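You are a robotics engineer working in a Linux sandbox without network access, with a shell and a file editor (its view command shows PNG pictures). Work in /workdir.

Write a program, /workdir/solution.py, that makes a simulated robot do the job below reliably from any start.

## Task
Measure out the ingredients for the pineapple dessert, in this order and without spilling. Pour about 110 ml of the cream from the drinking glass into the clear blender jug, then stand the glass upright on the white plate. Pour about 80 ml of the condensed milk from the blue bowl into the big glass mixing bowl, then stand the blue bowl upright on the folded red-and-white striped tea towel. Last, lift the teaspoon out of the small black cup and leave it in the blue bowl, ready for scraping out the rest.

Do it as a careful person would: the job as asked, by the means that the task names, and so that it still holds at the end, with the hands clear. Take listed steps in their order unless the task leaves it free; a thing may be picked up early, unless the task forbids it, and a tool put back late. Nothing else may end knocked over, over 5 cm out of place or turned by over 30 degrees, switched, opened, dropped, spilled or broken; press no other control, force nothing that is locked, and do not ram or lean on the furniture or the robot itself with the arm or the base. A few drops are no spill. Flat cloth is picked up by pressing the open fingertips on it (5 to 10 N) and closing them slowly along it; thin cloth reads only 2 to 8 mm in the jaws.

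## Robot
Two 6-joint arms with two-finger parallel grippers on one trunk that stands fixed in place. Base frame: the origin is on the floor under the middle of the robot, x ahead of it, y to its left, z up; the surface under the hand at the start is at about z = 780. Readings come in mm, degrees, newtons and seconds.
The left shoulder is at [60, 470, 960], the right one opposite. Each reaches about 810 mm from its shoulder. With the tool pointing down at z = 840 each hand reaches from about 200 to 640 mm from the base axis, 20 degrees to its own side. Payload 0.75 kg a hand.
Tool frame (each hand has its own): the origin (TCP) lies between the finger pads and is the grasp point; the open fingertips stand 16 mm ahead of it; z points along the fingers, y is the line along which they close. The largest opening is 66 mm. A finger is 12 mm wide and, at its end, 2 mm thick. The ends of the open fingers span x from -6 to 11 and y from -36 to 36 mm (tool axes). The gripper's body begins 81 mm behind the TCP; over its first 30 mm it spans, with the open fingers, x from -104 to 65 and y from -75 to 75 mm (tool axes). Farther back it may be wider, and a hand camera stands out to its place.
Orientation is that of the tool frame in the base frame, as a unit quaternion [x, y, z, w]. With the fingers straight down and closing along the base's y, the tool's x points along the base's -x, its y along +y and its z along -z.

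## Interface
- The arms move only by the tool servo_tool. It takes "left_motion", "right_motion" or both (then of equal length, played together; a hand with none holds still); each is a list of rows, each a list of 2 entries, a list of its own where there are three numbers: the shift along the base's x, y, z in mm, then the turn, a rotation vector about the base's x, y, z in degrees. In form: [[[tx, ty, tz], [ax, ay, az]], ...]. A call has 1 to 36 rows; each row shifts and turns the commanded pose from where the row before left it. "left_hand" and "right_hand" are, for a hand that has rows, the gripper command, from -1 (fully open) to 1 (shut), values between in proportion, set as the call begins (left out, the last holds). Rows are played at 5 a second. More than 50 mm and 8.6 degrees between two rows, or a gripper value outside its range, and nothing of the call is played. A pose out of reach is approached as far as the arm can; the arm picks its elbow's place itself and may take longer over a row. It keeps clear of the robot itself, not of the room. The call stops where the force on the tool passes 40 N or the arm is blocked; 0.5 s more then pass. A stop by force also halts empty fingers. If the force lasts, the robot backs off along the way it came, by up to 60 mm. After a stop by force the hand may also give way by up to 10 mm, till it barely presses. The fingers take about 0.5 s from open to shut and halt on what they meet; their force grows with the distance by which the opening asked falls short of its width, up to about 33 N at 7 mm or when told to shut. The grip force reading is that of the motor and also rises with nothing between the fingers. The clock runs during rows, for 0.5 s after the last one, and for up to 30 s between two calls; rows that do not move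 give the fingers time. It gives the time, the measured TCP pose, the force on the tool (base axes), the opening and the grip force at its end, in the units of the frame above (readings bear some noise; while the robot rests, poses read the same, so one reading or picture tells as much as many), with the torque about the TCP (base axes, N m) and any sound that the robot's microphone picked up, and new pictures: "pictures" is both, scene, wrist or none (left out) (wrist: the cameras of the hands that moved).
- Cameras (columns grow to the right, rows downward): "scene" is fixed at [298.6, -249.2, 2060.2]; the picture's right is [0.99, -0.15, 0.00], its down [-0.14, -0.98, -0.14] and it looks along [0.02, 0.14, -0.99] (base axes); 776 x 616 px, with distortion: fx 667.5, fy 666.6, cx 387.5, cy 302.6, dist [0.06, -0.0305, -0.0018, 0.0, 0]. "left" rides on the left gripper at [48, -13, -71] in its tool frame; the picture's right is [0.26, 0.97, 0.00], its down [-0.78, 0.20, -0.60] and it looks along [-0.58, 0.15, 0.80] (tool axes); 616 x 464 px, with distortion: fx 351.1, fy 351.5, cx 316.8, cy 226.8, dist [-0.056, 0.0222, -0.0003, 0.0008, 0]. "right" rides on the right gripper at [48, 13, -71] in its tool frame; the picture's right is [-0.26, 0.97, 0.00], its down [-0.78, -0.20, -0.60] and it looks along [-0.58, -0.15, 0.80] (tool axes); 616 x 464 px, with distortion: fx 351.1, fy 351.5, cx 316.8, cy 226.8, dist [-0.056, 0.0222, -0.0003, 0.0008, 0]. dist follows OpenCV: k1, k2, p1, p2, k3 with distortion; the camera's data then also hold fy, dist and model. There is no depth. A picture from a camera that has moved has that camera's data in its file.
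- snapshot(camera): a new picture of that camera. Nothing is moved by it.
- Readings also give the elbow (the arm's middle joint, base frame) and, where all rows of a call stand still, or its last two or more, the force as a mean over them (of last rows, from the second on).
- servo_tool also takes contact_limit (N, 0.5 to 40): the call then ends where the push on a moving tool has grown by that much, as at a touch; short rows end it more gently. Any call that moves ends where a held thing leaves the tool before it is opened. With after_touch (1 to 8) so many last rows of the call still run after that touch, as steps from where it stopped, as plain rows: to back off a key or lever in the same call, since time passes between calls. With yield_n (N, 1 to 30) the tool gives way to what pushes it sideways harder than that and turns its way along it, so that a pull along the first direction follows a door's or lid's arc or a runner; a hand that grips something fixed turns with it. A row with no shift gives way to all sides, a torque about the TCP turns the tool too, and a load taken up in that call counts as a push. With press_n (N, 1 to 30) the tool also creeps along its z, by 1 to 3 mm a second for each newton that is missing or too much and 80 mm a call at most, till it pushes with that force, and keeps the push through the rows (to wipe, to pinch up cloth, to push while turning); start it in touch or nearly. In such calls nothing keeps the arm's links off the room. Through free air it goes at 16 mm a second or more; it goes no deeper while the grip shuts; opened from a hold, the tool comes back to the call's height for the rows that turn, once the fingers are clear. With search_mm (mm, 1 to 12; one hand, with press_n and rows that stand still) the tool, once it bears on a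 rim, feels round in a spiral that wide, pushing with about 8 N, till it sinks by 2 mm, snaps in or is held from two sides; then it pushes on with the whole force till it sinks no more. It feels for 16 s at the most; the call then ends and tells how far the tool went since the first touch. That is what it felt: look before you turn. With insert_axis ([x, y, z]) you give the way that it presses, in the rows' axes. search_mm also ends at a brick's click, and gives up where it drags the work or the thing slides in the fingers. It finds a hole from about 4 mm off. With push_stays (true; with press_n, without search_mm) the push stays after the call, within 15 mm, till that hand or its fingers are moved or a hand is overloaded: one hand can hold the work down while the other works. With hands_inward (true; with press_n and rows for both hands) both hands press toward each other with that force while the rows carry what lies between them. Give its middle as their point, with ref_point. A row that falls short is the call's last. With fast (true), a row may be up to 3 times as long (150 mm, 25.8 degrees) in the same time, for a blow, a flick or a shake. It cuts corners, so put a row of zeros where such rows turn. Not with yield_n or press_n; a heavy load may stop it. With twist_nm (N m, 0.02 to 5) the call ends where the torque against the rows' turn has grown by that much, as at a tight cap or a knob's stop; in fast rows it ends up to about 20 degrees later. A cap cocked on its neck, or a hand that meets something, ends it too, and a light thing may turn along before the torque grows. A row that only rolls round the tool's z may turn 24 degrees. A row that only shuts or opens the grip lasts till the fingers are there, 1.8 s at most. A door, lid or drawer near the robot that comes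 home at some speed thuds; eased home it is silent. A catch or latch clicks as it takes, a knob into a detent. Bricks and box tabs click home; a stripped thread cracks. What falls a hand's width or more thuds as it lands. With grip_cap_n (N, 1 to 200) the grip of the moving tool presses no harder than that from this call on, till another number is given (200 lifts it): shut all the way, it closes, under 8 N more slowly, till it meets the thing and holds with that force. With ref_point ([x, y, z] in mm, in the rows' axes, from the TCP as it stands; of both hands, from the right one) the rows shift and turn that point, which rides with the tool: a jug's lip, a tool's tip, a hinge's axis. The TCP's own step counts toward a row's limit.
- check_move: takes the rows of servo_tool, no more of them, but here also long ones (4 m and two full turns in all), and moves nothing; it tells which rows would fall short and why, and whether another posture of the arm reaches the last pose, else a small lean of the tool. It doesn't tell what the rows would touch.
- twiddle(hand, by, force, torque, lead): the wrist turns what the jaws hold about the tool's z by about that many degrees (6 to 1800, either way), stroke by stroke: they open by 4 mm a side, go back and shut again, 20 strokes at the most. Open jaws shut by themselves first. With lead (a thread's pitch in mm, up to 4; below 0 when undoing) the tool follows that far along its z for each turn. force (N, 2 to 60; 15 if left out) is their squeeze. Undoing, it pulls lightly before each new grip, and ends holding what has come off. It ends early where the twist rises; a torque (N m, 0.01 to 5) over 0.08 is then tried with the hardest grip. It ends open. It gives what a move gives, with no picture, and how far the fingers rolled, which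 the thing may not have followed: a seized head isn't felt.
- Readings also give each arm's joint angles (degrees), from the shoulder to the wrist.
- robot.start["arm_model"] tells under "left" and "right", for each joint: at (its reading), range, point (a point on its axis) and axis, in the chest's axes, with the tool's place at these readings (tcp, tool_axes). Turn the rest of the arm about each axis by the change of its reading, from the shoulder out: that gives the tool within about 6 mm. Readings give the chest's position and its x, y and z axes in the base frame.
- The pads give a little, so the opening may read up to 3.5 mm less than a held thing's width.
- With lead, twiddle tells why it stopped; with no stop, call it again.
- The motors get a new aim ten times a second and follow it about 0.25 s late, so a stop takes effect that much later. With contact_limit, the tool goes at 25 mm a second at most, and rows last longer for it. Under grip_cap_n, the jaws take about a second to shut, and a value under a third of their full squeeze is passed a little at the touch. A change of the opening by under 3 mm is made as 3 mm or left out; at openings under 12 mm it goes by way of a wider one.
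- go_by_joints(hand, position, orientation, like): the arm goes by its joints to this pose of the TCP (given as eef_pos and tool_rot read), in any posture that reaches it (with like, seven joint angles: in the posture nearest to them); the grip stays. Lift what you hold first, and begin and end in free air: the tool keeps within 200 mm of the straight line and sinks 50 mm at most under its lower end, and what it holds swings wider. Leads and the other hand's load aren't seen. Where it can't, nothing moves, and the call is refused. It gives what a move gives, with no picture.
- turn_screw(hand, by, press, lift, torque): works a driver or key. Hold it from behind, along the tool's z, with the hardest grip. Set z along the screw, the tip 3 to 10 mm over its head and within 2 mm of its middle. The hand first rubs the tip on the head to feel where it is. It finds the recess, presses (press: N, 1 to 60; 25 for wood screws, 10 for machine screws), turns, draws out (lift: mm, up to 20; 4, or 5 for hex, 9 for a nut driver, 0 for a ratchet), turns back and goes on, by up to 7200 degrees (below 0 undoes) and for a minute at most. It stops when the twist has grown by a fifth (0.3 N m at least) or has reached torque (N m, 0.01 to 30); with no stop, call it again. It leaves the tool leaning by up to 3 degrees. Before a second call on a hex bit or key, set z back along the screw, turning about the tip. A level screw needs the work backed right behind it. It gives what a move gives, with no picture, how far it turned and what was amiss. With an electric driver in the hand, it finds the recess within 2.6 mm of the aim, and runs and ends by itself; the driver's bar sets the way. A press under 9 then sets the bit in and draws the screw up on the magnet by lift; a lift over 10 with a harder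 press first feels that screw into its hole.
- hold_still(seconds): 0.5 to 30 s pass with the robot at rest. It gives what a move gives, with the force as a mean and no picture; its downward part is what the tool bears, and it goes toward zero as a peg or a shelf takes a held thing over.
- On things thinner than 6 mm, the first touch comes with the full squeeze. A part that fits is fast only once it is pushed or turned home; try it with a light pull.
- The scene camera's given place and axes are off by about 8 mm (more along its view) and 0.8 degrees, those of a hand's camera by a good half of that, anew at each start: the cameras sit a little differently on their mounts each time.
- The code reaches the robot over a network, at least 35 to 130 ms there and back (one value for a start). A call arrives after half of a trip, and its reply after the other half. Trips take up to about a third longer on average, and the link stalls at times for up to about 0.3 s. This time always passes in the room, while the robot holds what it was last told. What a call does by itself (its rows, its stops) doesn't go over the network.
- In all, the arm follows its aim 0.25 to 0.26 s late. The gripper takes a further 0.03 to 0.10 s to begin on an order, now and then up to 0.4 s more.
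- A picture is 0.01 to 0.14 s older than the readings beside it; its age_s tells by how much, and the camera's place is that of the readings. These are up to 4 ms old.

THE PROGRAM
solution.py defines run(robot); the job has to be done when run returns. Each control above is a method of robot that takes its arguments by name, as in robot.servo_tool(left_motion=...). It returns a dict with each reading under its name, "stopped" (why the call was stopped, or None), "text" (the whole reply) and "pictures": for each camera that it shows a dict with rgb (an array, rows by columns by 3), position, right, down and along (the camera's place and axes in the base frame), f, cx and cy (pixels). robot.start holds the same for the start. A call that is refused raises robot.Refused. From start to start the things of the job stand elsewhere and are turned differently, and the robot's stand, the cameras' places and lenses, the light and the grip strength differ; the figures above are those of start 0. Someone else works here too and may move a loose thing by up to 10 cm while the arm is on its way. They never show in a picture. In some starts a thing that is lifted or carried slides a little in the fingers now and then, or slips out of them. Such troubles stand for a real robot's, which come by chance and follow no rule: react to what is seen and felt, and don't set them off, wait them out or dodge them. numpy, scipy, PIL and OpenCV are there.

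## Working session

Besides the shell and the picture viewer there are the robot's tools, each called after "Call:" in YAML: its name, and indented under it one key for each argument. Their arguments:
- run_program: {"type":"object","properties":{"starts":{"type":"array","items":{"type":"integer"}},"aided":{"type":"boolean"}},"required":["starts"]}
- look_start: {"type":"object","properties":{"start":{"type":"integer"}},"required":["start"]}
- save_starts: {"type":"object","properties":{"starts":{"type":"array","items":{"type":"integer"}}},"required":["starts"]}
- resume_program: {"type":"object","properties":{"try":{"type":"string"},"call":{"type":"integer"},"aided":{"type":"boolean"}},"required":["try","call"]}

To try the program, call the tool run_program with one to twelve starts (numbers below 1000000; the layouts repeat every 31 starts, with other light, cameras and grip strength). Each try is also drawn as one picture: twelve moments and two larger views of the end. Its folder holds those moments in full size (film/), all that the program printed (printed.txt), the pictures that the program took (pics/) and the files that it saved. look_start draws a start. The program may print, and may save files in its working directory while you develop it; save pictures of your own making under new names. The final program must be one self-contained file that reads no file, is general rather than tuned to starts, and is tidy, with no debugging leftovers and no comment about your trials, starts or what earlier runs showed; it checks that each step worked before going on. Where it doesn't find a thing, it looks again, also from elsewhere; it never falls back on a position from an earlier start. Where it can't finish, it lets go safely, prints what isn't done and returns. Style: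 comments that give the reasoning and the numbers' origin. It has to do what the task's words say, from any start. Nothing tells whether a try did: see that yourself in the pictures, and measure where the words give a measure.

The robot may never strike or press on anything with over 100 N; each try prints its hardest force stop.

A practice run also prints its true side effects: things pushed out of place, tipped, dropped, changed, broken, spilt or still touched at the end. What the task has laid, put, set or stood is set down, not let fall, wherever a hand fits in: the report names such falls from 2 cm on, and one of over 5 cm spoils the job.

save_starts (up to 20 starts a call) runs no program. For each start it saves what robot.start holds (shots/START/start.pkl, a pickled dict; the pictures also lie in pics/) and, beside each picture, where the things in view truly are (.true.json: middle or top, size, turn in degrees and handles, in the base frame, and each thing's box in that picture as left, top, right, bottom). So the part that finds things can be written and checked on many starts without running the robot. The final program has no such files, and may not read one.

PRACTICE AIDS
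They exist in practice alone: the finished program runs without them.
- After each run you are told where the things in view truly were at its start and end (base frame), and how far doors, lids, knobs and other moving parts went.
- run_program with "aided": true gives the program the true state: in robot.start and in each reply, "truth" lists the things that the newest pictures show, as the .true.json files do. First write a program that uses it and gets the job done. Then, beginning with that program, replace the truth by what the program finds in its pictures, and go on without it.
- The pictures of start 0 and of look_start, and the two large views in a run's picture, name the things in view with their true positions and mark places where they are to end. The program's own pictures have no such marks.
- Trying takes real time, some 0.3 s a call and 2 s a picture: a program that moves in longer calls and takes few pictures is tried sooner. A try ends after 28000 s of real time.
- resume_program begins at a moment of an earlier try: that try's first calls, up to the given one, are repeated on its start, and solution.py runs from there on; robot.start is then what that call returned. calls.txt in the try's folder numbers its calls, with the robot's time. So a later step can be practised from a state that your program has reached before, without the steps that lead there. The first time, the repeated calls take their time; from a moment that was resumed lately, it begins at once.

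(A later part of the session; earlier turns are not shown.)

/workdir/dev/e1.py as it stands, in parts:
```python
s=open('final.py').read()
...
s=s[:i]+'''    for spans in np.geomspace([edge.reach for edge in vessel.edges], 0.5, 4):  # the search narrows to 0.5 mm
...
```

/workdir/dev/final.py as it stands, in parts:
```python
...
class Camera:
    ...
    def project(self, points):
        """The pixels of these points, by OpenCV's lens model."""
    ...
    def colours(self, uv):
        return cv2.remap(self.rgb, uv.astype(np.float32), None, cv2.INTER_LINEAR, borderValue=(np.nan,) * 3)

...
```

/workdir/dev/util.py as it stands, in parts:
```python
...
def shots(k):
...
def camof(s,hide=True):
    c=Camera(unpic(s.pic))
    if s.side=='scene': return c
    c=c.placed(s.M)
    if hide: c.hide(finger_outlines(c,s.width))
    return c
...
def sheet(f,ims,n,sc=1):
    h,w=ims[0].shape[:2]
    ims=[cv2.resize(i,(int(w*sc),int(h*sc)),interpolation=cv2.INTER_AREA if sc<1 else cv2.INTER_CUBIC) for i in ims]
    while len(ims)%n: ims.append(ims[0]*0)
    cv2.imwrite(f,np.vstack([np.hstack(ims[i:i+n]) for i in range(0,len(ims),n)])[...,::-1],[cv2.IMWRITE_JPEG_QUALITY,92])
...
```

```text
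truly, at the end (base frame, mm): drinking glass middle [323.0, -321.0, 832.0], turned 120.0 degrees; blender jug middle [430.0, -60.0, 891.0], turned -90.0 degrees; side plate middle [321.0, -327.0, 790.0], turned 80.0 degrees; blue bowl middle [293.0, 98.0, 827.0], turned -92.0 degrees; glass mixing bowl middle [459.0, 334.0, 830.0], turned 175.0 degrees; folded tea towel middle [290.0, 100.0, 788.0], turned -90.0 degrees; teaspoon middle [318.0, 114.0, 840.0], turned -149.0 degrees; filler cap middle [320.0, 700.0, 801.0], turned -90.0 degrees; blender lid middle [320.0, 700.0, 792.0], turned -90.0 degrees; whisk middle [610.0, 635.0, 807.0], turned 2.0 degrees
truly, parts that move: blender speed dial turns from 0 (shut) to 135 (open) degrees: 0 at the start, 0 to 0 on the way, 0 at the end; pulse button slides from 0 (shut) to 3 (open) mm: -0 at the start, -0 to -0 on the way, -0 at the end
 -44.6] share 1.00 1.00 169.69 22.83
#187 stage 30.80 poured 15.23 short 0.67 lead -3.10
#188 spot blender jug [ 429.1  -95.5 1001. ] 0.67 hover
#188 spot white plate [ 318.6 -344.2  800. ] 1.00 hover
#188 spot mixing bowl [458.9 320.7 881. ] 0.35 hover
#188 spot mixing bowl [457.  317.2 881. ] 0.77 hover
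#188 spot tea towel [280.9  82.7 798. ] 0.65 hover
#188 spot black cup [596.3  78.2 836. ] 0.81 hover
#188 spot saucepan [752.6 106.8 878. ] 0.99 hover
#188 best set down the blue bowl 25.89 -60
#192 spot tea towel [241.7  -3.6 798. ] 0.12 hover
#192 best uncover the tea towel 23.25 [ 95.  164.5  70. ]
#196 spot tea towel [280.   82.8 798. ] 0.65 survey
#200 held p [-2.7 59.4 12.8] ax [ 27.7  19.1 -46.4] lev 30.47 up [ 29.5  21.1 -44.3] share 0.91 1.00 169.39 21.07
#216 best grip the blue bowl 25.94 -60
#218 standing p [-47.   25.2 196. ] ax [ 31.2  17.9 -44.6] lev 0.00 up [ 31.2  17.9 -44.6] share 1.00 0.00 516.35
#220 standing p [-29.3   4.1 149. ] ax [ 31.4  18.6 -44.2] lev 30.21 up [ 31.4  18.6 -44.2] share 1.00 1.00 171.81
#222 standing p [-30.3   7.1 138.7] ax [ 31.4  19.  -44. ] lev 30.21 up [ 31.4  19.  -44. ] share 1.00 1.00 171.80
#222 RESULT blue bowl 79.33 78.27
Poured 78 ml from the blue bowl.
#227 spot black cup [595.9  77.9 836. ] 0.90 survey
#228 spot saucepan [753.  106.5 878. ] 0.99 find
#228 spot mixing bowl [541.4 307.3 881. ] 0.28 find
#228 spot mixing bowl [457.3 315.9 881. ] 0.94 find
#228 spot blender jug [ 429.1  -95.5 1001. ] 0.64 find
#229 spoon 1.00 [576.7 157.2 881. ] [-10.6  42.6  36.8]
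#229 best grip the teaspoon 28.50 
#232 spoon 1.00 [585.7 178.2 881. ] [-7.6 43.2 36.8]
#235 spoon 1.00 [576.8 177.1 887.2] [-12.   42.2  36.8]
#240 spoon 1.00 [578.  174.4 881.3] [-9.4 42.9 36.8]
#243 spoon 1.00 [576.3 171.2 878.7] [-9.2 42.9 36.8]
#245 spoon 1.00 [575.7 172.5 878.4] [-9.3 42.9 36.8]
#248 best lay down the teaspoon 41.66 [30 32]
#254 standing p [ 10.3  36.  125.4] ax [ 26.2 -17.1 -48. ] lev 0.00 up [ 26.2 -17.1 -48. ] share 1.00 0.00 516.35
#257 standing p [ 42.3  17.6 123.9] ax [ 25.4 -16.8 -48.5] lev 0.00 up [ 25.4 -16.8 -48.5] share 0.97 0.00 516.35
#259 standing p [59.1  4.1 89.7] ax [ 24.4 -16.7 -49.1] lev 0.00 up [ 24.4 -16.7 -49.1] share 0.98 0.00 516.35
#261 standing p [64.8 -5.2 61.6] ax [ 24.8 -16.6 -48.9] lev 0.00 up [ 24.8 -16.6 -48.9] share 0.98 0.00 516.35
#268 best grip the blue bowl 8.15 -55
#271 standing p [-33.4  37.4 113.4] ax [ 31.9  17.7 -44.2] lev 0.00 up [ 31.9  17.7 -44.2] share 0.98 0.00 516.35
Done.

start 116: the program ran to its end; ended at 695 s after 261 calls; force stops 0; side effects: none; picture: runs/032_start116/film.png
truly, at the start (base frame, mm): drinking glass middle [498.0, -270.0, 826.0], turned -90.0 degrees; blender jug middle [430.0, -60.0, 891.0], turned -90.0 degrees; side plate middle [303.0, -293.0, 790.0], turned 88.0 degrees; blue bowl middle [460.0, 110.0, 811.0], turned -90.0 degrees; glass mixing bowl middle [460.0, 310.0, 830.0], turned -90.0 degrees; folded tea towel middle [290.0, 100.0, 788.0], turned -90.0 degrees; teaspoon middle [592.0, 124.0, 834.0], turned -75.0 degrees; filler cap middle [320.0, 700.0, 801.0], turned -90.0 degrees; blender lid middle [320.0, 700.0, 792.0], turned -90.0 degrees
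truly, at the end (base frame, mm): drinking glass middle [305.0, -288.0, 832.0], turned -72.0 degrees; blender jug middle [430.0, -60.0, 891.0], turned -90.0 degrees; side plate middle [303.0, -293.0, 790.0], turned 88.0 degrees; blue bowl middle [286.0, 99.0, 827.0], turned -100.0 degrees; glass mixing bowl middle [460.0, 310.0, 830.0], turned -90.0 degrees; folded tea towel middle [290.0, 100.0, 788.0], turned -90.0 degrees; teaspoon middle [316.0, 125.0, 843.0], turned -138.0 degrees; blender lid middle [320.0, 700.0, 792.0], turned -90.0 degrees
truly, parts that move: blender speed dial turns from 0 (shut) to 135 (open) degrees: 0 at the start, 0 to 0 on the way, 0 at the end; pulse button slides from 0 (shut) to 3 (open) mm: -0 at the start, -0 to -0 on the way, -0 at the end
 bowl 48.00 -35
#173 before 17.25 lead -4.73
#185 held p [-3.9 58.9 10.2] ax [ 29.8  19.4 -44.9] lev 30.36 up [ 30.4  20.5 -44. ] share 1.00 1.00 170.45 22.54
#185 stage 32.08 poured 15.93 short 1.32 lead -4.45
#186 spot blender jug [ 431.9  -77.4 1001. ] 0.80 hover
#186 spot white plate [ 305.  -292.8  800. ] 1.00 hover
#186 spot mixing bowl [488. 329. 881.] 0.34 hover
#186 spot mixing bowl [462.4 314.4 881. ] 0.83 hover
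#186 spot tea towel [290.4 103.7 798. ] 0.66 hover
#186 spot black cup [602.4  99.3 836. ] 0.85 hover
#186 spot saucepan [760.5 129.4 878. ] 0.58 hover
#186 best set down the blue bowl 26.29 -55
#190 spot tea towel [328.2  36.3 798. ] 0.12 hover
#190 best uncover the tea towel 23.67 [-95.  164.5   0. ]
#192 spot tea towel [293.3 103.8 798. ] 0.64 survey
#197 held p [-3.8 58.8 10. ] ax [ 29.4  19.6 -45.1] lev 30.22 up [ 29.4  19.8 -45. ] share 0.98 1.00 171.68 22.86
#212 best grip the blue bowl 29.34 -55
#214 standing p [-51.4  18.1 195.1] ax [ 30.4  18.9 -44.7] lev 0.00 up [ 30.4  18.9 -44.7] share 1.00 0.00 516.35
#216 standing p [-32.5   9.8 144.9] ax [ 30.7  19.2 -44.4] lev 30.17 up [ 30.7  19.2 -44.4] share 1.00 0.98 172.16
#218 standing p [-34.2   9.2 140.9] ax [ 31.2  19.5 -44. ] lev 30.20 up [ 31.2  19.5 -44. ] share 1.00 1.00 171.87
#218 RESULT blue bowl 78.68 77.89
Poured 78 ml from the blue bowl.
#223 spot black cup [602.7  99.3 836. ] 0.93 survey
#224 spot saucepan [761.  129.9 878. ] 0.58 find
#224 spot mixing bowl [335.9 238.5 881. ] 0.29 find
#224 spot mixing bowl [462.  317.7 881. ] 1.00 find
#224 spot blender jug [ 431.9  -77.4 1001. ] 0.80 find
#225 spoon 1.00 [584.9 181.8 881. ] [-7.6 43.2 36.8]
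#225 best grip the teaspoon 21.71 
#228 spoon 1.00 [577.4 181.8 881. ] [-7.6 43.2 36.8]
#231 spoon 1.00 [579.6 180.4 879. ] [-4.4 43.7 36.8]
#235 spoon 1.00 [578.4 176.8 874.9] [-7.  43.3 36.8]
#237 spoon 1.00 [579.  175.  876.2] [-7.  43.3 36.8]
#239 spoon 1.00 [581.1 177.3 877.7] [-4.2 43.7 36.8]
#242 best lay down the teaspoon 37.40 [40 36]
#247 standing p [ 20.8  17.6 129.7] ax [ 25.2 -10.9 -50.3] lev 0.00 up [ 25.2 -10.9 -50.3] share 0.97 0.00 516.35
#249 standing p [44.4  0.1 91.9] ax [ 24.6  -9.9 -50.8] lev 0.00 up [ 24.6  -9.9 -50.8] share 0.96 0.00 516.35
#251 standing p [56.4 -1.7 67.3] ax [ 24.3  -9.9 -50.9] lev 0.00 up [ 24.3  -9.9 -50.9] share 0.98 0.00 516.35
#257 best grip the blue bowl 21.99 -55
#260 standing p [-20.1  23.3 131. ] ax [ 31.2  18.  -44.6] lev 0.00 up [ 31.2  18.  -44.6] share 0.98 0.00 516.35
Done.

start 117: the program ran to its end; ended at 684 s after 263 calls; force stops 0; side effects: none; picture: runs/032_start117/film.png
truly, at the start (base frame, mm): drinking glass middle [537.0, -234.0, 826.0], turned -166.0 degrees; blender jug middle [430.0, -60.0, 891.0], turned -90.0 degrees; side plate middle [327.0, -337.0, 790.0], turned 17.0 degrees; blue bowl middle [460.0, 110.0, 811.0], turned -90.0 degrees; glass mixing bowl middle [460.0, 310.0, 830.0], turned -90.0 degrees; folded tea towel middle [290.0, 100.0, 788.0], turned -90.0 degrees; teaspoon middle [592.0, 124.0, 834.0], turned -75.0 degrees; filler cap middle [320.0, 700.0, 801.0], turned -90.0 degrees; blender lid middle [320.0, 700.0, 792.0], turned -90.0 degrees
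truly, at the end (base frame, mm): drinking glass middle [325.0, -340.0, 832.0], turned -138.0 degrees; blender jug middle [430.0, -60.0, 891.0], turned -90.0 degrees; side plate middle [327.0, -337.0, 790.0], turned 17.0 degrees; blue bowl middle [286.0, 99.0, 827.0], turned -109.0 degrees; glass mixing bowl middle [460.0, 310.0, 830.0], turned -90.0 degrees; folded tea towel middle [290.0, 100.0, 788.0], turned -90.0 degrees; teaspoon middle [317.0, 115.0, 842.0], turned -153.0 degrees; filler cap middle [320.0, 700.0, 801.0], turned -90.0 degrees; blender lid middle [320.0, 700.0, 792.0], turned -90.0 degrees; kitchen scale tare button middle [504.0, 715.0, 799.0], slid to -0.0 (shut 0.0, open 2.0); whisk middle [610.0, 635.0, 807.0], turned 2.0 degrees
truly, parts that move: kitchen scale tare button slides from 0 (shut) to 2 (open) mm: -0 at the start, -0 to -0 on the way, -0 at the end; blender speed dial turns from 0 (shut) to 135 (open) degrees: 0 at the start, 0 to 0 on the way, 0 at the end; pulse button slides from 0 (shut) to 3 (open) mm: -0 at the start, -0 to -0 on the way, -0 at the end
before 13.13 lead -2.19
#180 held p [-3.7 58.8  7.1] ax [ 30.3  19.1 -44.7] lev 30.07 up [ 30.6  19.7 -44.3] share 1.00 1.00 173.06 24.58
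#180 stage 29.56 poured 10.96 short 2.17 lead -2.18
#181 spot blender jug [ 427.2  -82.  1001. ] 0.56 hover
#181 spot white plate [ 322.4 -346.3  800. ] 0.91 hover
#181 spot mixing bowl [441.2 283.8 881. ] 0.32 hover
#181 spot mixing bowl [459.9 305.7 881. ] 0.67 hover
#181 spot tea towel [276.4  96.8 798. ] 0.64 hover
#181 spot black cup [599.   87.6 836. ] 0.81 hover
#181 spot saucepan [755.3 117.5 878. ] 0.99 hover
#181 best set down the blue bowl 25.84 -65
#185 spot tea towel [236.8  17.7 798. ] 0.10 hover
#185 best uncover the tea towel 23.25 [ 95.  164.5  70. ]
#189 spot tea towel [276.9  96.5 798. ] 0.64 survey
#193 held p [-0.1 59.3 12. ] ax [ 23.5  19.5 -48.5] lev 29.26 up [ 30.3  20.6 -44.1] share 0.95 1.00 180.56 23.53
#211 best grip the blue bowl 23.61 -60
#213 standing p [-50.5  14.9 196.5] ax [ 30.4  19.1 -44.6] lev 0.00 up [ 30.4  19.1 -44.6] share 0.99 0.00 516.35
#215 standing p [-31.5   7.3 139.9] ax [ 31.4  19.2 -43.9] lev 29.78 up [ 31.4  19.2 -43.9] share 0.98 1.00 175.72
#217 standing p [-31.4   6.2 137.3] ax [ 30.9  19.6 -44.1] lev 29.82 up [ 30.9  19.6 -44.1] share 0.99 1.00 175.36
#217 RESULT blue bowl 77.83 76.60
Poured 77 ml from the blue bowl.
#222 spot black cup [597.1  89.2 836. ] 0.86 survey
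#223 spot saucepan [755.3 117.5 878. ] 0.99 find
#223 spot mixing bowl [453.2 383.3 881. ] 0.29 find
#223 spot mixing bowl [459.2 305.8 881. ] 0.97 find
#223 spot blender jug [ 427.2  -82.  1001. ] 0.55 find
#224 spoon 0.99 [577.8 170.5 881. ] [-10.6  42.6  36.8]
#224 best grip the teaspoon 21.49 
#227 spoon 1.00 [582.3 172.  881. ] [-10.6  42.6  36.8]
#230 spoon 1.00 [580.1 173.5 891.4] [-10.3  42.7  36.8]
#235 spoon 1.00 [580.  172.1 891. ] [-10.1  42.7  36.8]
#238 spoon 1.00 [579.1 171.5 888.2] [-10.2  42.7  36.8]
#241 spoon 1.00 [579.2 171.2 884.8] [-10.   42.7  36.8]
#244 best lay down the teaspoon 37.75 [30 36]
#249 standing p [ 17.3   1.6 122.5] ax [ 24.6  -7.7 -51.2] lev 0.00 up [ 24.6  -7.7 -51.2] share 0.97 0.00 516.35
#251 standing p [42.2  4.6 93.6] ax [ 23.2  -7.7 -51.8] lev 0.00 up [ 23.2  -7.7 -51.8] share 0.96 0.00 516.35
#253 standing p [55.2 -1.4 65.9] ax [ 22.5  -6.7 -52.3] lev 0.00 up [ 22.5  -6.7 -52.3] share 0.96 0.00 516.35
#259 best grip the blue bowl 23.24 -55
#262 standing p [-30.6  11.8 122.8] ax [ 31.7  17.5 -44.4] lev 0.00 up [ 31.7  17.5 -44.4] share 0.96 0.00 516.35
Done.

start 118: the program ran to its end; ended at 673 s after 258 calls; force stops 0; side effects: none; picture: runs/032_start118/film.png
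truly, at the start (base frame, mm): drinking glass middle [556.0, -368.0, 826.0], turned -55.0 degrees; blender jug middle [359.0, -128.0, 891.0], turned -156.0 degrees; side plate middle [298.0, -367.0, 790.0], turned 174.0 degrees; blue bowl middle [460.0, 110.0, 811.0], turned -90.0 degrees; glass mixing bowl middle [471.0, 325.0, 830.0], turned 0.0 degrees; folded tea towel middle [290.0, 100.0, 788.0], turned -90.0 degrees; teaspoon middle [592.0, 124.0, 834.0], turned -75.0 degrees; filler cap middle [320.0, 700.0, 801.0], turned -90.0 degrees; blender lid middle [320.0, 700.0, 792.0], turned -90.0 degrees
truly, at the end (base frame, mm): drinking glass middle [301.0, -365.0, 832.0], turned -17.0 degrees; blender jug middle [359.0, -128.0, 891.0], turned -156.0 degrees; side plate middle [298.0, -367.0, 790.0], turned 174.0 degrees; blue bowl middle [289.0, 99.0, 827.0], turned -87.0 degrees; glass mixing bowl middle [471.0, 325.0, 830.0], turned 0.0 degrees; folded tea towel middle [290.0, 100.0, 788.0], turned -90.0 degrees; teaspoon middle [326.0, 113.0, 843.0], turned -157.0 degrees; filler cap middle [320.0, 700.0, 801.0], turned -90.0 degrees; blender lid middle [320.0, 700.0, 792.0], turned -90.0 degrees; kitchen scale tare button middle [504.0, 715.0, 799.0], slid to -0.0 (shut 0.0, open 2.0); whisk middle [610.0, 635.0, 807.0], turned 2.0 degrees
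truly, parts that move: kitchen scale tare button slides from 0 (shut) to 2 (open) mm: -0 at the start, -0 to -0 on the way, -0 at the end; blender speed dial turns from 0 (shut) to 135 (open) degrees: 0 at the start, 0 to 0 on the way, 0 at the end; jug safety pin slides from 0 (shut) to 5 (open) mm: -0 at the start, -0 to -0 on the way, -0 at the end; pulse button slides from 0 (shut) to 3 (open) mm: -0 at the start, -0 to -0 on the way, -0 at the end
.00 -30
#168 before 10.30 lead -2.58
#179 held p [-3.6 59.2 11.6] ax [ 29.   19.5 -45.4] lev 30.22 up [ 29.1  20.7 -44.8] share 1.00 1.00 171.67 21.76
#179 stage 30.12 poured 7.54 short 2.75 lead -2.61
#180 spot blender jug [ 346.7 -129.1 1001. ] 0.60 hover
#180 spot white plate [ 305.5 -362.2  800. ] 1.00 hover
#180 spot mixing bowl [493.2 350.4 881. ] 0.31 hover
#180 spot mixing bowl [475.5 330.6 881. ] 0.90 hover
#180 spot tea towel [296.7 104.9 798. ] 0.65 hover
#180 spot black cup [603.6 102.9 836. ] 0.83 hover
#180 spot saucepan [761.  132.6 878. ] 0.85 hover
#180 best set down the blue bowl 26.29 -50
#184 spot tea towel [349.4 106.3 798. ] 0.22 hover
#184 best uncover the tea towel 24.78 [-70.  121.2  70. ]
#189 spot tea towel [297.3 105.5 798. ] 0.64 survey
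#193 held p [-3.5 58.9 11.1] ax [ 28.8  19.5 -45.6] lev 30.00 up [ 28.9  19.  -45.7] share 1.00 1.00 173.72 22.22
#208 best grip the blue bowl 28.36 -55
#210 standing p [-52.1  26.4 191.5] ax [ 31.4  16.9 -44.9] lev 0.00 up [ 31.4  16.9 -44.9] share 1.00 0.00 516.35
#213 standing p [-36.6   7.1 145. ] ax [ 30.5  19.  -44.6] lev 30.17 up [ 30.5  19.  -44.6] share 1.00 1.00 172.20
#215 standing p [-38.8   9.7 141.8] ax [ 31.   19.1 -44.2] lev 30.17 up [ 31.   19.1 -44.2] share 1.00 0.98 172.16
#215 RESULT blue bowl 77.25 77.00
Poured 77 ml from the blue bowl.
#220 spot black cup [603.6 102.9 836. ] 0.91 survey
#221 spot saucepan [761.4 131.8 878. ] 0.86 find
#221 spot mixing bowl [349.5 241.6 881. ] 0.27 find
#221 spot mixing bowl [475.4 330.8 881. ] 1.00 find
#221 spot blender jug [ 346.7 -129.1 1001. ] 0.59 find
#222 spoon 1.00 [584.3 182.2 881. ] [-10.6  42.6  36.8]
#222 best grip the teaspoon 27.83 
#225 spoon 1.00 [573.8 185.2 881. ] [-10.6  42.6  36.8]
#227 spoon 1.00 [580.4 180.7 877.6] [-3.4 43.8 36.8]
#231 spoon 1.00 [581.4 180.  870.6] [-3.3 43.8 36.8]
#233 spoon 1.00 [582.7 177.5 872.5] [-3.1 43.8 36.8]
#235 spoon 1.00 [582.3 178.3 874.9] [-3.5 43.7 36.8]
#238 best lay down the teaspoon 43.24 [20 32]
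#244 standing p [ 23.9  18.3 130.5] ax [ 27.4 -12.5 -48.7] lev 0.00 up [ 27.4 -12.5 -48.7] share 0.95 0.00 516.35
#246 standing p [45.8  0.3 92. ] ax [ 27.5 -11.7 -48.9] lev 0.00 up [ 27.5 -11.7 -48.9] share 0.96 0.00 516.35
#248 standing p [58.9 -6.6 68. ] ax [ 27.8 -11.5 -48.7] lev 0.00 up [ 27.8 -11.5 -48.7] share 0.96 0.00 516.35
#254 best grip the blue bowl 21.59 -55
#257 standing p [-25.5  25.9 135.6] ax [ 31.3  17.8 -44.6] lev 0.00 up [ 31.3  17.8 -44.6] share 0.98 0.00 516.35
Done.
```

```bash
cd /workdir; cp dev/final.py solution.py; for d in runs/032_*; do echo "== $d: $(grep -E 'Trying|RESULT|Done|Not' $d/printed.txt | uniq | head -6 | cut -c1-90 | tr '\n' '|')"; done; grep -vE " spot " runs/032_start109/printed.txt | head -24 | cut -c1-170; cd dev; cat t35.py; python3 t35.py 032_start109 8 40 right
```

```text
== runs/032_start105: #132 RESULT drinking glass 107.78 113.45|#238 RESULT blue bowl 82.30 83.14|Done.|
== runs/032_start109: Trying again: the load slipped out of the right hand.|Trying again: cannot read the level in the drinking glass.|Not done: pouring the cream into the jug and standing the glass on the plate.|Not done: pouring the condensed milk into the mixing bowl and standing the blue bowl on th|Not done: leaving the teaspoon in the blue bowl.|
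== runs/032_start110: #127 RESULT drinking glass 109.92 107.93|#231 RESULT blue bowl 77.61 76.49|Done.|
== runs/032_start111: #142 RESULT drinking glass 110.77 110.36|#249 RESULT blue bowl 77.65 76.27|Done.|
== runs/032_start112: #147 RESULT drinking glass 110.78 115.10|#242 RESULT blue bowl 74.49 74.17|Done.|
== runs/032_start113: Trying again: the load slipped out of the right hand.|#42 RESULT drinking glass 0.00 0.00|#128 RESULT drinking glass 105.46 105.90|#235 RESULT blue bowl 75.94 75.25|Done.|
== runs/032_start114: #132 RESULT drinking glass 109.35 112.60|#240 RESULT blue bowl 87.11 86.76|Trying again: the load slipped out of the left hand.|Trying again: no free way to grip the teaspoon.|Not done: leaving the teaspoon in the blue bowl.|
== runs/032_start115: #116 RESULT drinking glass 104.42 108.61|#222 RESULT blue bowl 79.33 78.27|Done.|
== runs/032_start116: #116 RESULT drinking glass 103.05 104.52|#218 RESULT blue bowl 78.68 77.89|Done.|
== runs/032_start117: #105 RESULT drinking glass 107.84 115.35|#217 RESULT blue bowl 77.83 76.60|Done.|
== runs/032_start118: #106 RESULT drinking glass 106.49 108.88|#215 RESULT blue bowl 77.25 77.00|Done.|
== runs/032_start85: Trying again: cannot see how the drinking glass hangs.|#182 RESULT drinking glass 95.01 102.38|#232 RESULT drinking glass 102.38 103.61|#334 RESULT blue bowl 77.41 76.26|Done.|
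#6 best grip the drinking glass 47.57 -30
#9 standing p [-61.2 -18.  189.2] ax [ 20.    4.8 -53.5] lev 0.00 up [ 20.    4.8 -53.5] share 0.89 0.00 333.01
#12 standing p [ -0.7 -10.2  80.2] ax [ 24.3   3.1 -51.8] lev 39.11 up [ 24.3   3.1 -51.8] share 0.97 0.99 167.70
#14 standing p [-8.9 -2.8 82.7] ax [ 20.4   5.7 -53.2] lev 39.34 up [ 20.4   5.7 -53.2] share 0.95 0.97 166.78
#14 best grip the drinking glass 47.77 -25
#18 standing p [-26.3  31.2  44.1] ax [ 32.6  -0.5 -47.1] lev 0.00 up [ 32.6  -0.5 -47.1] share 0.98 0.00 333.01
#23 standing p [-9.1 35.1 15.3] ax [ 32.    0.1 -47.5] lev 0.00 up [ 32.    0.1 -47.5] share 0.96 0.00 333.01
#27 standing p [ 7.5 35.1 -9.5] ax [ 32.6  -0.3 -47.1] lev 0.00 up [ 32.6  -0.3 -47.1] share 1.00 0.00 333.01
#32 held p [ 4.  35.9 -9.2] ax [ 25.5   2.2 -51.2] lev 39.27 up [ 32.2   0.6 -47.4] share 1.00 0.97 167.03 25.70
#34 best tilt the drinking glass 41.83 -5
#35 STOPPED stopped in row 12 (right hand): the held thing left the tool; the commanded pose is now the measured one
Trying again: the load slipped out of the right hand.
#41 best grip the drinking glass 48.00 -20
#44 standing p [-76.2  18.  203.8] ax [ 20.9   5.1 -53.1] lev 0.00 up [ 20.9   5.1 -53.1] share 0.04 0.00 333.01
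#47 best grip the drinking glass 48.00 -20
#50 standing p [-91.  -16.2 219.2] ax [ 21.2   6.  -52.9] lev 0.00 up [ 21.2   6.  -52.9] share 0.02 0.00 333.01
#53 best grip the drinking glass 48.00 -20
#56 standing p [-19.2 -24.  185.7] ax [ 20.7   5.1 -53.2] lev 0.00 up [ 20.7   5.1 -53.2] share 0.07 0.00 333.01
Trying again: cannot read the level in the drinking glass.
#62 best grip the drinking glass 48.00 -20
#65 standing p [-61.  -11.2 195.6] ax [ 20.7   5.1 -53.2] lev 0.00 up [ 20.7   5.1 -53.2] share 0.03 0.00 333.01
#68 best grip the drinking glass 48.00 -20
#71 standing p [-86.6 -12.2 215.5] ax [ 20.9   5.2 -53.1] lev 0.00 up [ 20.9   5.2 -53.1] share 0.03 0.00 333.01
#74 best grip the drinking glass 48.00 -20
from util import *
k,a,b=sys.argv[1],int(sys.argv[2]),int(sys.argv[3])
LOG,NOTES=pickle.load(open(rundir(k)+'/log.pkl','rb')); N={}
for n in NOTES: N.setdefault(n[0],[]).append(n[1:])
side=sys.argv[4]
for i in range(a,b+1):
    e=LOG[i-1]; r=e['reply']; kw=e['kw']
    m=kw.get(side+'_motion')
    s='%d %s %s'%(i,e['call'],e['where'][:50])
    if m: s+=' n=%d sum %s rot %s hand %s'%(len(m),np.sum([x[0] for x in m],0),np.sum([x[1] for x in m],0),kw.get(side+'_hand'))
    if 'time_s' in r: s+=' t=%.1f p %s F %s w %.1f g %.0f'%(r['time_s'],np.array(r[side+'_eef_pos']),np.array(r[side+'_ft_force']),r[side+'_width'],r[side+'_gripper_force'])
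    print(s,r.get('stopped') or '',[l for l in r.get('text','').split('\n') if 'sound' in l or 'heard' in l])
    for n,x in N.get(i,[]):
        if n=='held': print('     held ov %.1f'%x[2],x[0]['V'][:3,3],x[0]['V'][:3,2]*DEG,'lev %.1f'%x[0]['level'])
8 servo_tool play<travel<inspect<locate<take_stock<take_stock n=18 sum [ 66.6 141.4 -36.3] rot [ 13.9   3.2 -24.2] hand -1.0 t=22.5 p [ 617.8 -342.7 1061.3] F [-29.7  -4.8 -13.5] w 65.9 g 0  []
9 snapshot look<sight_standing<inspect<locate<take_stock<take  []
10 servo_tool play<follow<reach<inspect<locate<take_stock<take_s n=8 sum [ -11.5   -9.2 -119.2] rot [ 1.2 -1.2  0.2] hand None t=25.7 p [ 604.2 -350.5  928.2] F [22.2  3.4  1.3] w 65.9 g 0  []
11 servo_tool play<follow<reach<inspect<locate<take_stock<take_s n=2 sum [ 2.1 -1.4 13.9] rot [ 0.2 -1.6 -0.1] hand None t=26.7 p [ 605.8 -351.9  939.7] F [24.1  3.4  1.6] w 65.9 g 0  []
12 snapshot look<sight_standing<inspect<locate<take_stock<take  []
13 servo_tool play<follow<reach<inspect<locate<take_stock<take_s n=3 sum [-1.3 17.2  7. ] rot [-4.4  0.3 -0.2] hand None t=29.4 p [ 604.1 -337.6  947.5] F [-6.8 -1.9 -7.6] w 65.9 g 0  []
14 snapshot look<sight_standing<inspect<locate<take_stock<take  []
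15 servo_tool play<travel<pick n=7 sum [  1.2  -2.3 -16.7] rot [-1.1  3.1  4.9] hand -1.0 t=33.0 p [ 604.8 -338.   947.2] F [-23.   -2.5  -4.5] w 65.9 g 0  []
16 servo_tool play<follow<reach<close_in<pick n=8 sum [-17.8  31.4 -30.2] rot [15.9 -2.5  0.6] hand 0.0 t=35.2 p [ 586.4 -306.1  900.8] F [21.9  3.7 -1.3] w 33.0 g 0  []
17 servo_tool play<follow<reach<close_in<pick n=3 sum [ 0.6 -0.5 16.2] rot [ 0.2 -1.6 -0.3] hand 0.0 t=36.4 p [ 588.3 -306.3  915.9] F [22.6  2.4 -0.5] w 33.0 g 0  []
18 snapshot look<sight_standing<<lambda><close_in<pick  []
19 servo_tool play<follow<reach<close_in<pick n=4 sum [ -2.    5.3 -31. ] rot [ 0.1  0.3 -0.3] hand 0.0 t=38.8 p [ 587.4 -302.3  905.7] F [5.9 0.7 5.3] w 33.0 g 0  []
20 servo_tool play<follow<reach<close_in<pick n=3 sum [ -1.1   1.3 -20.8] rot [-0.6  1.7  0.2] hand 0.0 t=40.0 p [ 584.7 -302.   886.1] F [-3.9 -1.   3.4] w 33.0 g 0  []
21 servo_tool play<follow<reach<close_in<pick n=2 sum [ 1.6  1.  -1.2] rot [-0.2  0.1  0.2] hand 0.0 t=41.0 p [ 584.2 -301.4  882.2] F [-15.   -2.5   1. ] w 33.0 g 0  []
22 servo_tool play<follow<reach<close_in<pick n=2 sum [2.1 0.4 2.7] rot [ 0.  -0.3  0. ] hand 0.0 t=42.1 p [ 586.  -301.5  883.7] F [-19.4  -3.   -0.4] w 33.0 g 0  []
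23 snapshot look<sight_standing<<lambda><close_in<pick  []
24 servo_tool play<follow<reach<close_in<pick n=4 sum [  0.1   1.2 -27.7] rot [ 0.6 -0.1  0.1] hand 0.0 t=44.5 p [ 590.2 -298.2  861.9] F [ 4.4 -0.1  5.1] w 33.0 g 0  []
25 servo_tool play<follow<reach<close_in<pick n=2 sum [-4.1 -2.1 -5.9] rot [-0.3  0.6 -0. ] hand 0.0 t=45.5 p [ 585.5 -299.3  854.3] F [4.8 0.4 6.2] w 33.0 g 0  []
26 servo_tool play<follow<reach<close_in<pick n=2 sum [ 0.6 -1.   1.7] rot [-0.   0.1 -0.2] hand 0.0 t=46.5 p [ 585.7 -300.6  854.1] F [-1.   0.6  3.2] w 33.0 g 0  []
27 snapshot look<sight_standing<<lambda><close_in<pick  []
28 servo_tool play<shut_on<pick n=6 sum [0. 0. 0.] rot [-0.  0. -0.] hand 1.0 t=49.5 p [ 585.8 -301.2  853.8] F [-6.4 -0.2  4.6] w 7.6 g 34  []
29 servo_tool play<follow<reach<arrive<bring<pick n=9 sum [-0.1  1.5 37.4] rot [-0.  -0.1 -0. ] hand None t=51.9 p [ 578.3 -302.8  860.4] F [ -1.1  -1.2 -12. ] w 6.0 g 33  []
30 servo_tool play<follow<reach<arrive<bring<pick n=8 sum [ 7.4  3.1 30.8] rot [ 0.7 -3.4 -0.1] hand None t=54.1 p [ 587.1 -297.8  889.3] F [  0.1   0.5 -11.8] w 6.0 g 32  []
31 hold_still wait<check_hold<check_hold<pick t=59.7 p [ 588.8 -297.8  892.5] F [ 4.4  0.8 -9.9] w 6.0 g 33  []
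32 snapshot look<check_hold<check_hold<pick  []
     held ov 25.7 [ 4.  35.9 -9.2] [ 25.5   2.2 -51.2] lev 39.3
33 servo_tool play<follow<reach<arrive<bring<pick n=10 sum [-3.1 -1.9  2.3] rot [-8.8  1.4  0.1] hand None t=62.8 p [ 583.1 -300.1  893.3] F [ -0.4  -1.7 -11.7] w 6.0 g 33  []
34 snapshot scene<hover<pour  []
35 servo_tool play<follow<reach<carry<carry<hover<pour n=23 sum [-40.    0.  220.3] rot [0. 0. 0.] hand None t=67.0 p [ 570.3 -298.6 1015.3] F [-2.   0.  -0.6] w 0.0 g 25 stopped in row 12 (right hand): the held thing left the tool; the commanded pose is now the measured one []
36 servo_tool play<release<withdraw<recover n=3 sum [0. 0. 0.] rot [0. 0. 0.] hand 0.3939393939393939 t=68.4 p [ 570.2 -298.1 1015.3] F [7.9 0.7 3.5] w 20.0 g 0  []
37 servo_tool play<release<withdraw<recover n=3 sum [0. 0. 0.] rot [0. 0. 0.] hand 0.0 t=69.8 p [ 570.3 -298.3 1015.2] F [-2.4 -1.2 -0.6] w 33.0 g 0  []
38 servo_tool play<follow<reach<withdraw<recover n=12 sum [ 0.  0. 70.] rot [0. 0. 0.] hand None t=72.8 p [ 570.5 -297.9 1090.4] F [-24.4  -4.8 -12.5] w 33.0 g 0  []
39 servo_tool play<travel<park<withdraw<recover n=36 sum [-174.9 -286.6   37.2] rot [-29.6  -5.4  52.4] hand -1.0 t=80.9 p [ 401.1 -586.3 1122.5] F [14.3 -4.8  7.4] w 65.9 g 0  []
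40 servo_tool play<travel<park<withdraw<recover n=16 sum [-109.6  -43.    -5.2] rot [-5.8  5.3 22. ] hand -1.0 t=84.7 p [ 289.9 -630.1 1122. ] F [ 9.9 -5.6  5.6] w 65.9 g 0  []
```

```bash
cd /workdir; grep -vE " spot " runs/032_start114/printed.txt | sed -n '/Poured .* blue/,$p' | head -30 | cut -c1-170; grep -E "held" runs/032_start114/printed.txt | cut -c1-150
```

```text
Poured 87 ml from the blue bowl.
#247 spoon 1.00 [576.4 173.3 881. ] [-10.6  42.6  36.8]
#247 best grip the teaspoon 23.94 
#250 spoon 1.00 [579.4 176.3 881. ] [-4.6 43.7 36.8]
#253 spoon 1.00 [578.5 176.6 882.6] [-6.  43.5 36.8]
#256 spoon 1.00 [579.1 176.2 881.5] [-6.1 43.5 36.8]
#258 spoon 1.00 [579.7 174.3 881.4] [-6.2 43.4 36.8]
#261 best lay down the teaspoon 39.55 [30 36]
#262 STOPPED stopped in row 5 (left hand): the held thing left the tool; the commanded pose is now the measured one
Trying again: the load slipped out of the left hand.
#267 best grip the blue bowl 23.62 -60
#270 standing p [-43.9  10.4 147.6] ax [ 31.8  18.  -44.1] lev 0.00 up [ 31.8  18.  -44.1] share 1.00 0.00 516.35
#275 spoon 0.14 [659.3  57.7 881. ] [ 37.2 -23.3  36.8]
#275 spoon 0.90 [557.5  97.4 782.6] [-11.9 -55.9  -4. ]
Trying again: no free way to grip the teaspoon.
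#277 best grip the blue bowl 23.91 -60
#280 standing p [-44.    9.7 147.7] ax [ 31.7  18.1 -44.1] lev 0.00 up [ 31.7  18.1 -44.1] share 1.00 0.00 516.35
#285 spoon 0.20 [530.2  87.5 881. ] [-43.8   3.1  36.8]
#285 spoon 0.91 [554.5  82.4 782.6] [-11.9 -55.9  -4. ]
Trying again: no free way to grip the teaspoon.
#287 best grip the blue bowl 24.11 -60
#290 standing p [-42.7  11.6 147.7] ax [ 31.7  17.8 -44.3] lev 0.00 up [ 31.7  17.8 -44.3] share 1.00 0.00 516.35
#295 spoon 0.15 [660.3  56.6 881. ] [ 38.8 -20.6  36.8]
#295 spoon 0.91 [717.7 206.3 782.6] [23.2 52.2 -4. ]
Trying again: no free way to grip the teaspoon.
#297 best grip the blue bowl 24.01 -60
#300 standing p [-43.5  10.4 148.4] ax [ 31.7  18.2 -44.2] lev 0.00 up [ 31.7  18.2 -44.2] share 1.00 0.00 516.35
#305 spoon 0.14 [542.7 135.4 881. ] [-33.6  28.2  36.8]
#305 spoon 0.94 [557.5  97.4 782.6] [-11.9 -55.9  -4. ]
Trying again: no free way to grip the teaspoon.
#44 held p [ 4.2 35.5 -7.9] ax [ 29.1   2.2 -49.3] lev 42.49 up [ 33.3  -0.  -46.7] share 1.00 0.98 154.24 24.15
#57 held p [ 4.1 35.6 -7.7] ax [ 29.1   2.4 -49.3] lev 42.53 up [ 30.    2.6 -48.7] share 0.95 0.96 154.10 23.92
#73 held p [ 4.5 35.5 -7.8] ax [ 28.5   1.5 -49.7] lev 66.81 up [ 29.4   2.8 -49.1] share 0.95 0.95 61.53 23.87
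#76 held p [ 4.5 35.5 -7.8] ax [ 28.5   1.6 -49.7] lev 66.58 up [ 28.8   2.5 -49.5] share 1.00 0.86 62.37 23.91
#99 held p [ 4.6 35.6 -7.8] ax [ 27.7   1.3 -50.2] lev 71.34 up [ 28.6   1.8 -49.6] share 1.00 1.00 44.98 23.89
#102 held p [ 4.4 35.9 -7.2] ax [ 26.4   1.9 -50.8] lev 71.01 up [ 28.3   1.7 -49.8] share 1.00 0.85 46.18 23.75
#109 held p [ 4.3 35.9 -7. ] ax [ 26.    1.8 -51. ] lev 71.48 up [ 27.3   2.5 -50.3] share 0.95 0.91 44.50 23.61
#156 held p [-4.8 58.6  9.3] ax [ 30.6  19.7 -44.2] lev 22.53 up [ 31.   19.4 -44.1] share 0.97 1.00 246.33 22.81
#164 held p [-4.9 58.6  9.2] ax [ 30.6  19.9 -44.2] lev 22.59 up [ 30.2  20.7 -44.1] share 0.98 1.00 245.75 22.95
#177 held p [-4.7 58.6  9.2] ax [ 30.6  19.7 -44.2] lev 28.48 up [ 30.7  20.4 -43.8] share 0.97 1.00 187.81 22.97
#189 held p [-4.7 58.6  9.3] ax [ 30.5  19.7 -44.4] lev 29.12 up [ 30.9  19.9 -44. ] share 0.98 1.00 181.87 22.79
#204 held p [-4.5 58.8 11.9] ax [ 28.5  19.9 -45.5] lev 31.25 up [ 30.6  20.4 -43.9] share 0.98 1.00 162.34 21.48
#216 held p [-4.3 58.9 14.3] ax [ 26.1  20.  -46.9] lev 31.24 up [ 28.   20.9 -45.4] share 0.96 1.00 162.45 19.99
#262 STOPPED stopped in row 5 (left hand): the held thing left the tool; the commanded pose is now the measured one
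```

```bash
cd /workdir/dev; cat > t57.py <<'E'
from util import *
S=shots('032_start114'); s=[s for s in S if s.side=='scene' and s.i>=274][0]; c=camof(s)
g=np.mgrid[200:850:.8,-150:480:.8,785:786].transpose(1,2,3,0)[:,:,0][::-1,::-1]
a=np.nan_to_num(c.colours(c.project(g))).astype(np.uint8)
S=shots('032_start109'); s=[s for s in S if s.side=='scene' and s.i>=41][0]; c=camof(s)
b=np.nan_to_num(c.colours(c.project(g-[0,450,0]))).astype(np.uint8)
sheet('s.jpg',[a,b],2)
E
python3 t57.py; cat mk_spoon.py; cat t47.py
```

```text
# dev only: run the spoon step alone from a resumed moment; with "down", first put the spoon on the table
from util import *
k,mode=sys.argv[1],sys.argv[2]
LOG,NOTES=pickle.load(open(rundir(k)+'/log.pkl','rb')); st=LOG[0]['reply']
M={s:fit_mount(s,Camera(unpic(st['pictures'][s])),st[s+'_width']).tolist() for s in('left','right')}
src=open('final.py').read()+open('src/z_dbg.py').read()+open('hooks.py').read()+f'''
_M={M!r}
def fit_mount(side,camera,width): return np.array(_M[side])
def _run(robot):
    st=dict(robot.hold_still(seconds=0.5)); p=robot.snapshot(camera='scene')['pictures']['scene']
    st['pictures']=dict(scene=p,left=p,right=p); robot.start=st
    room=Room(robot); milk=Portion(room,MILK); sp=Teaspoon(room,milk)
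    BOWL.top=859; room.survey([JUG,MIXING_BOWL,CUP,BOWL]); BOWL.top=841; room.places[TOWEL]=np.r_[room.places[BOWL][:2],798]; room.correct(room.places[BOWL]*[1,1,0]-np.array({sys.argv[5]}))
    milk.inspect(); room.park(milk.hand)
    if {mode!r}=='down':
        lay=sp.lay
        def once(in_hand):
            sp.lay=lay; hand=sp.hand
            T=pose(np.r_[np.array({sys.argv[3]})-apply(hand.at@in_hand,70*Z)[:2],0])@hand.at
            hand.reach(T,12,8); hand.reach(raised(T,-40),8,8); hand.release()
            raise Dropped('test')
        sp.lay=once
    try: sp.run(); print('Done.')
    except Trouble as t: print('Stopped',t)
'''
open('../solution.py','w').write(src)
from util import *
from multiprocessing import Pool
def one(n):
    d=json.load(open(f'../shots/{n}/pics/000_scene.true.json')); T={t['name']:t for t in d['things']}
    class R: start=pickle.load(open(f'../shots/{n}/start.pkl','rb'))
    room=Room(R)
    for t,nm in ((JUG,'blender jug'),(PLATE,'side plate'),(BOWL,'blue bowl'),(MIXING_BOWL,'glass mixing bowl'),(TOWEL,'folded tea towel')):
        room.places[t]=np.r_[T[nm]['centre'][:2],t.top]
    room.handle=T['blender jug']['yaw']+180; room.places[JUG][:2]-=28*heading(room.handle)[:2]*0
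    room.places[CUP]=np.r_[np.array(T['teaspoon']['centre'][:2])+(4,-26),836]; room.places[PAN]=room.places[CUP]+(157,29,42)
    home=room.places[BOWL]; out='%2d'%n; g0=Vessel.grip
    for lean in (35,40,45,50):
        Vessel.grip=lambda s,back=0.0: g0(s,back)@turn(Y,lean-35)
        got=[]
        def bo(options,merit_of,purpose,needed=3):
            s,o=max(((merit_of(o),o) for o in options),key=lambda p:p[0]); got.append('%3.0f(%3d)'%(s,o)); return o
        import util; util.best_of=bo
        p=Portion(room,MILK); room.places[BOWL]=home; p.facing(); p.keep=150; p.plan_pouring(); p.plan_standing(np.r_[room.places[TOWEL][:2],859])
        out+=' |'+' '.join(got)
    Vessel.grip=g0
    return out
with Pool(8) as P: print('\n'.join(P.map(one,range(31))))
```

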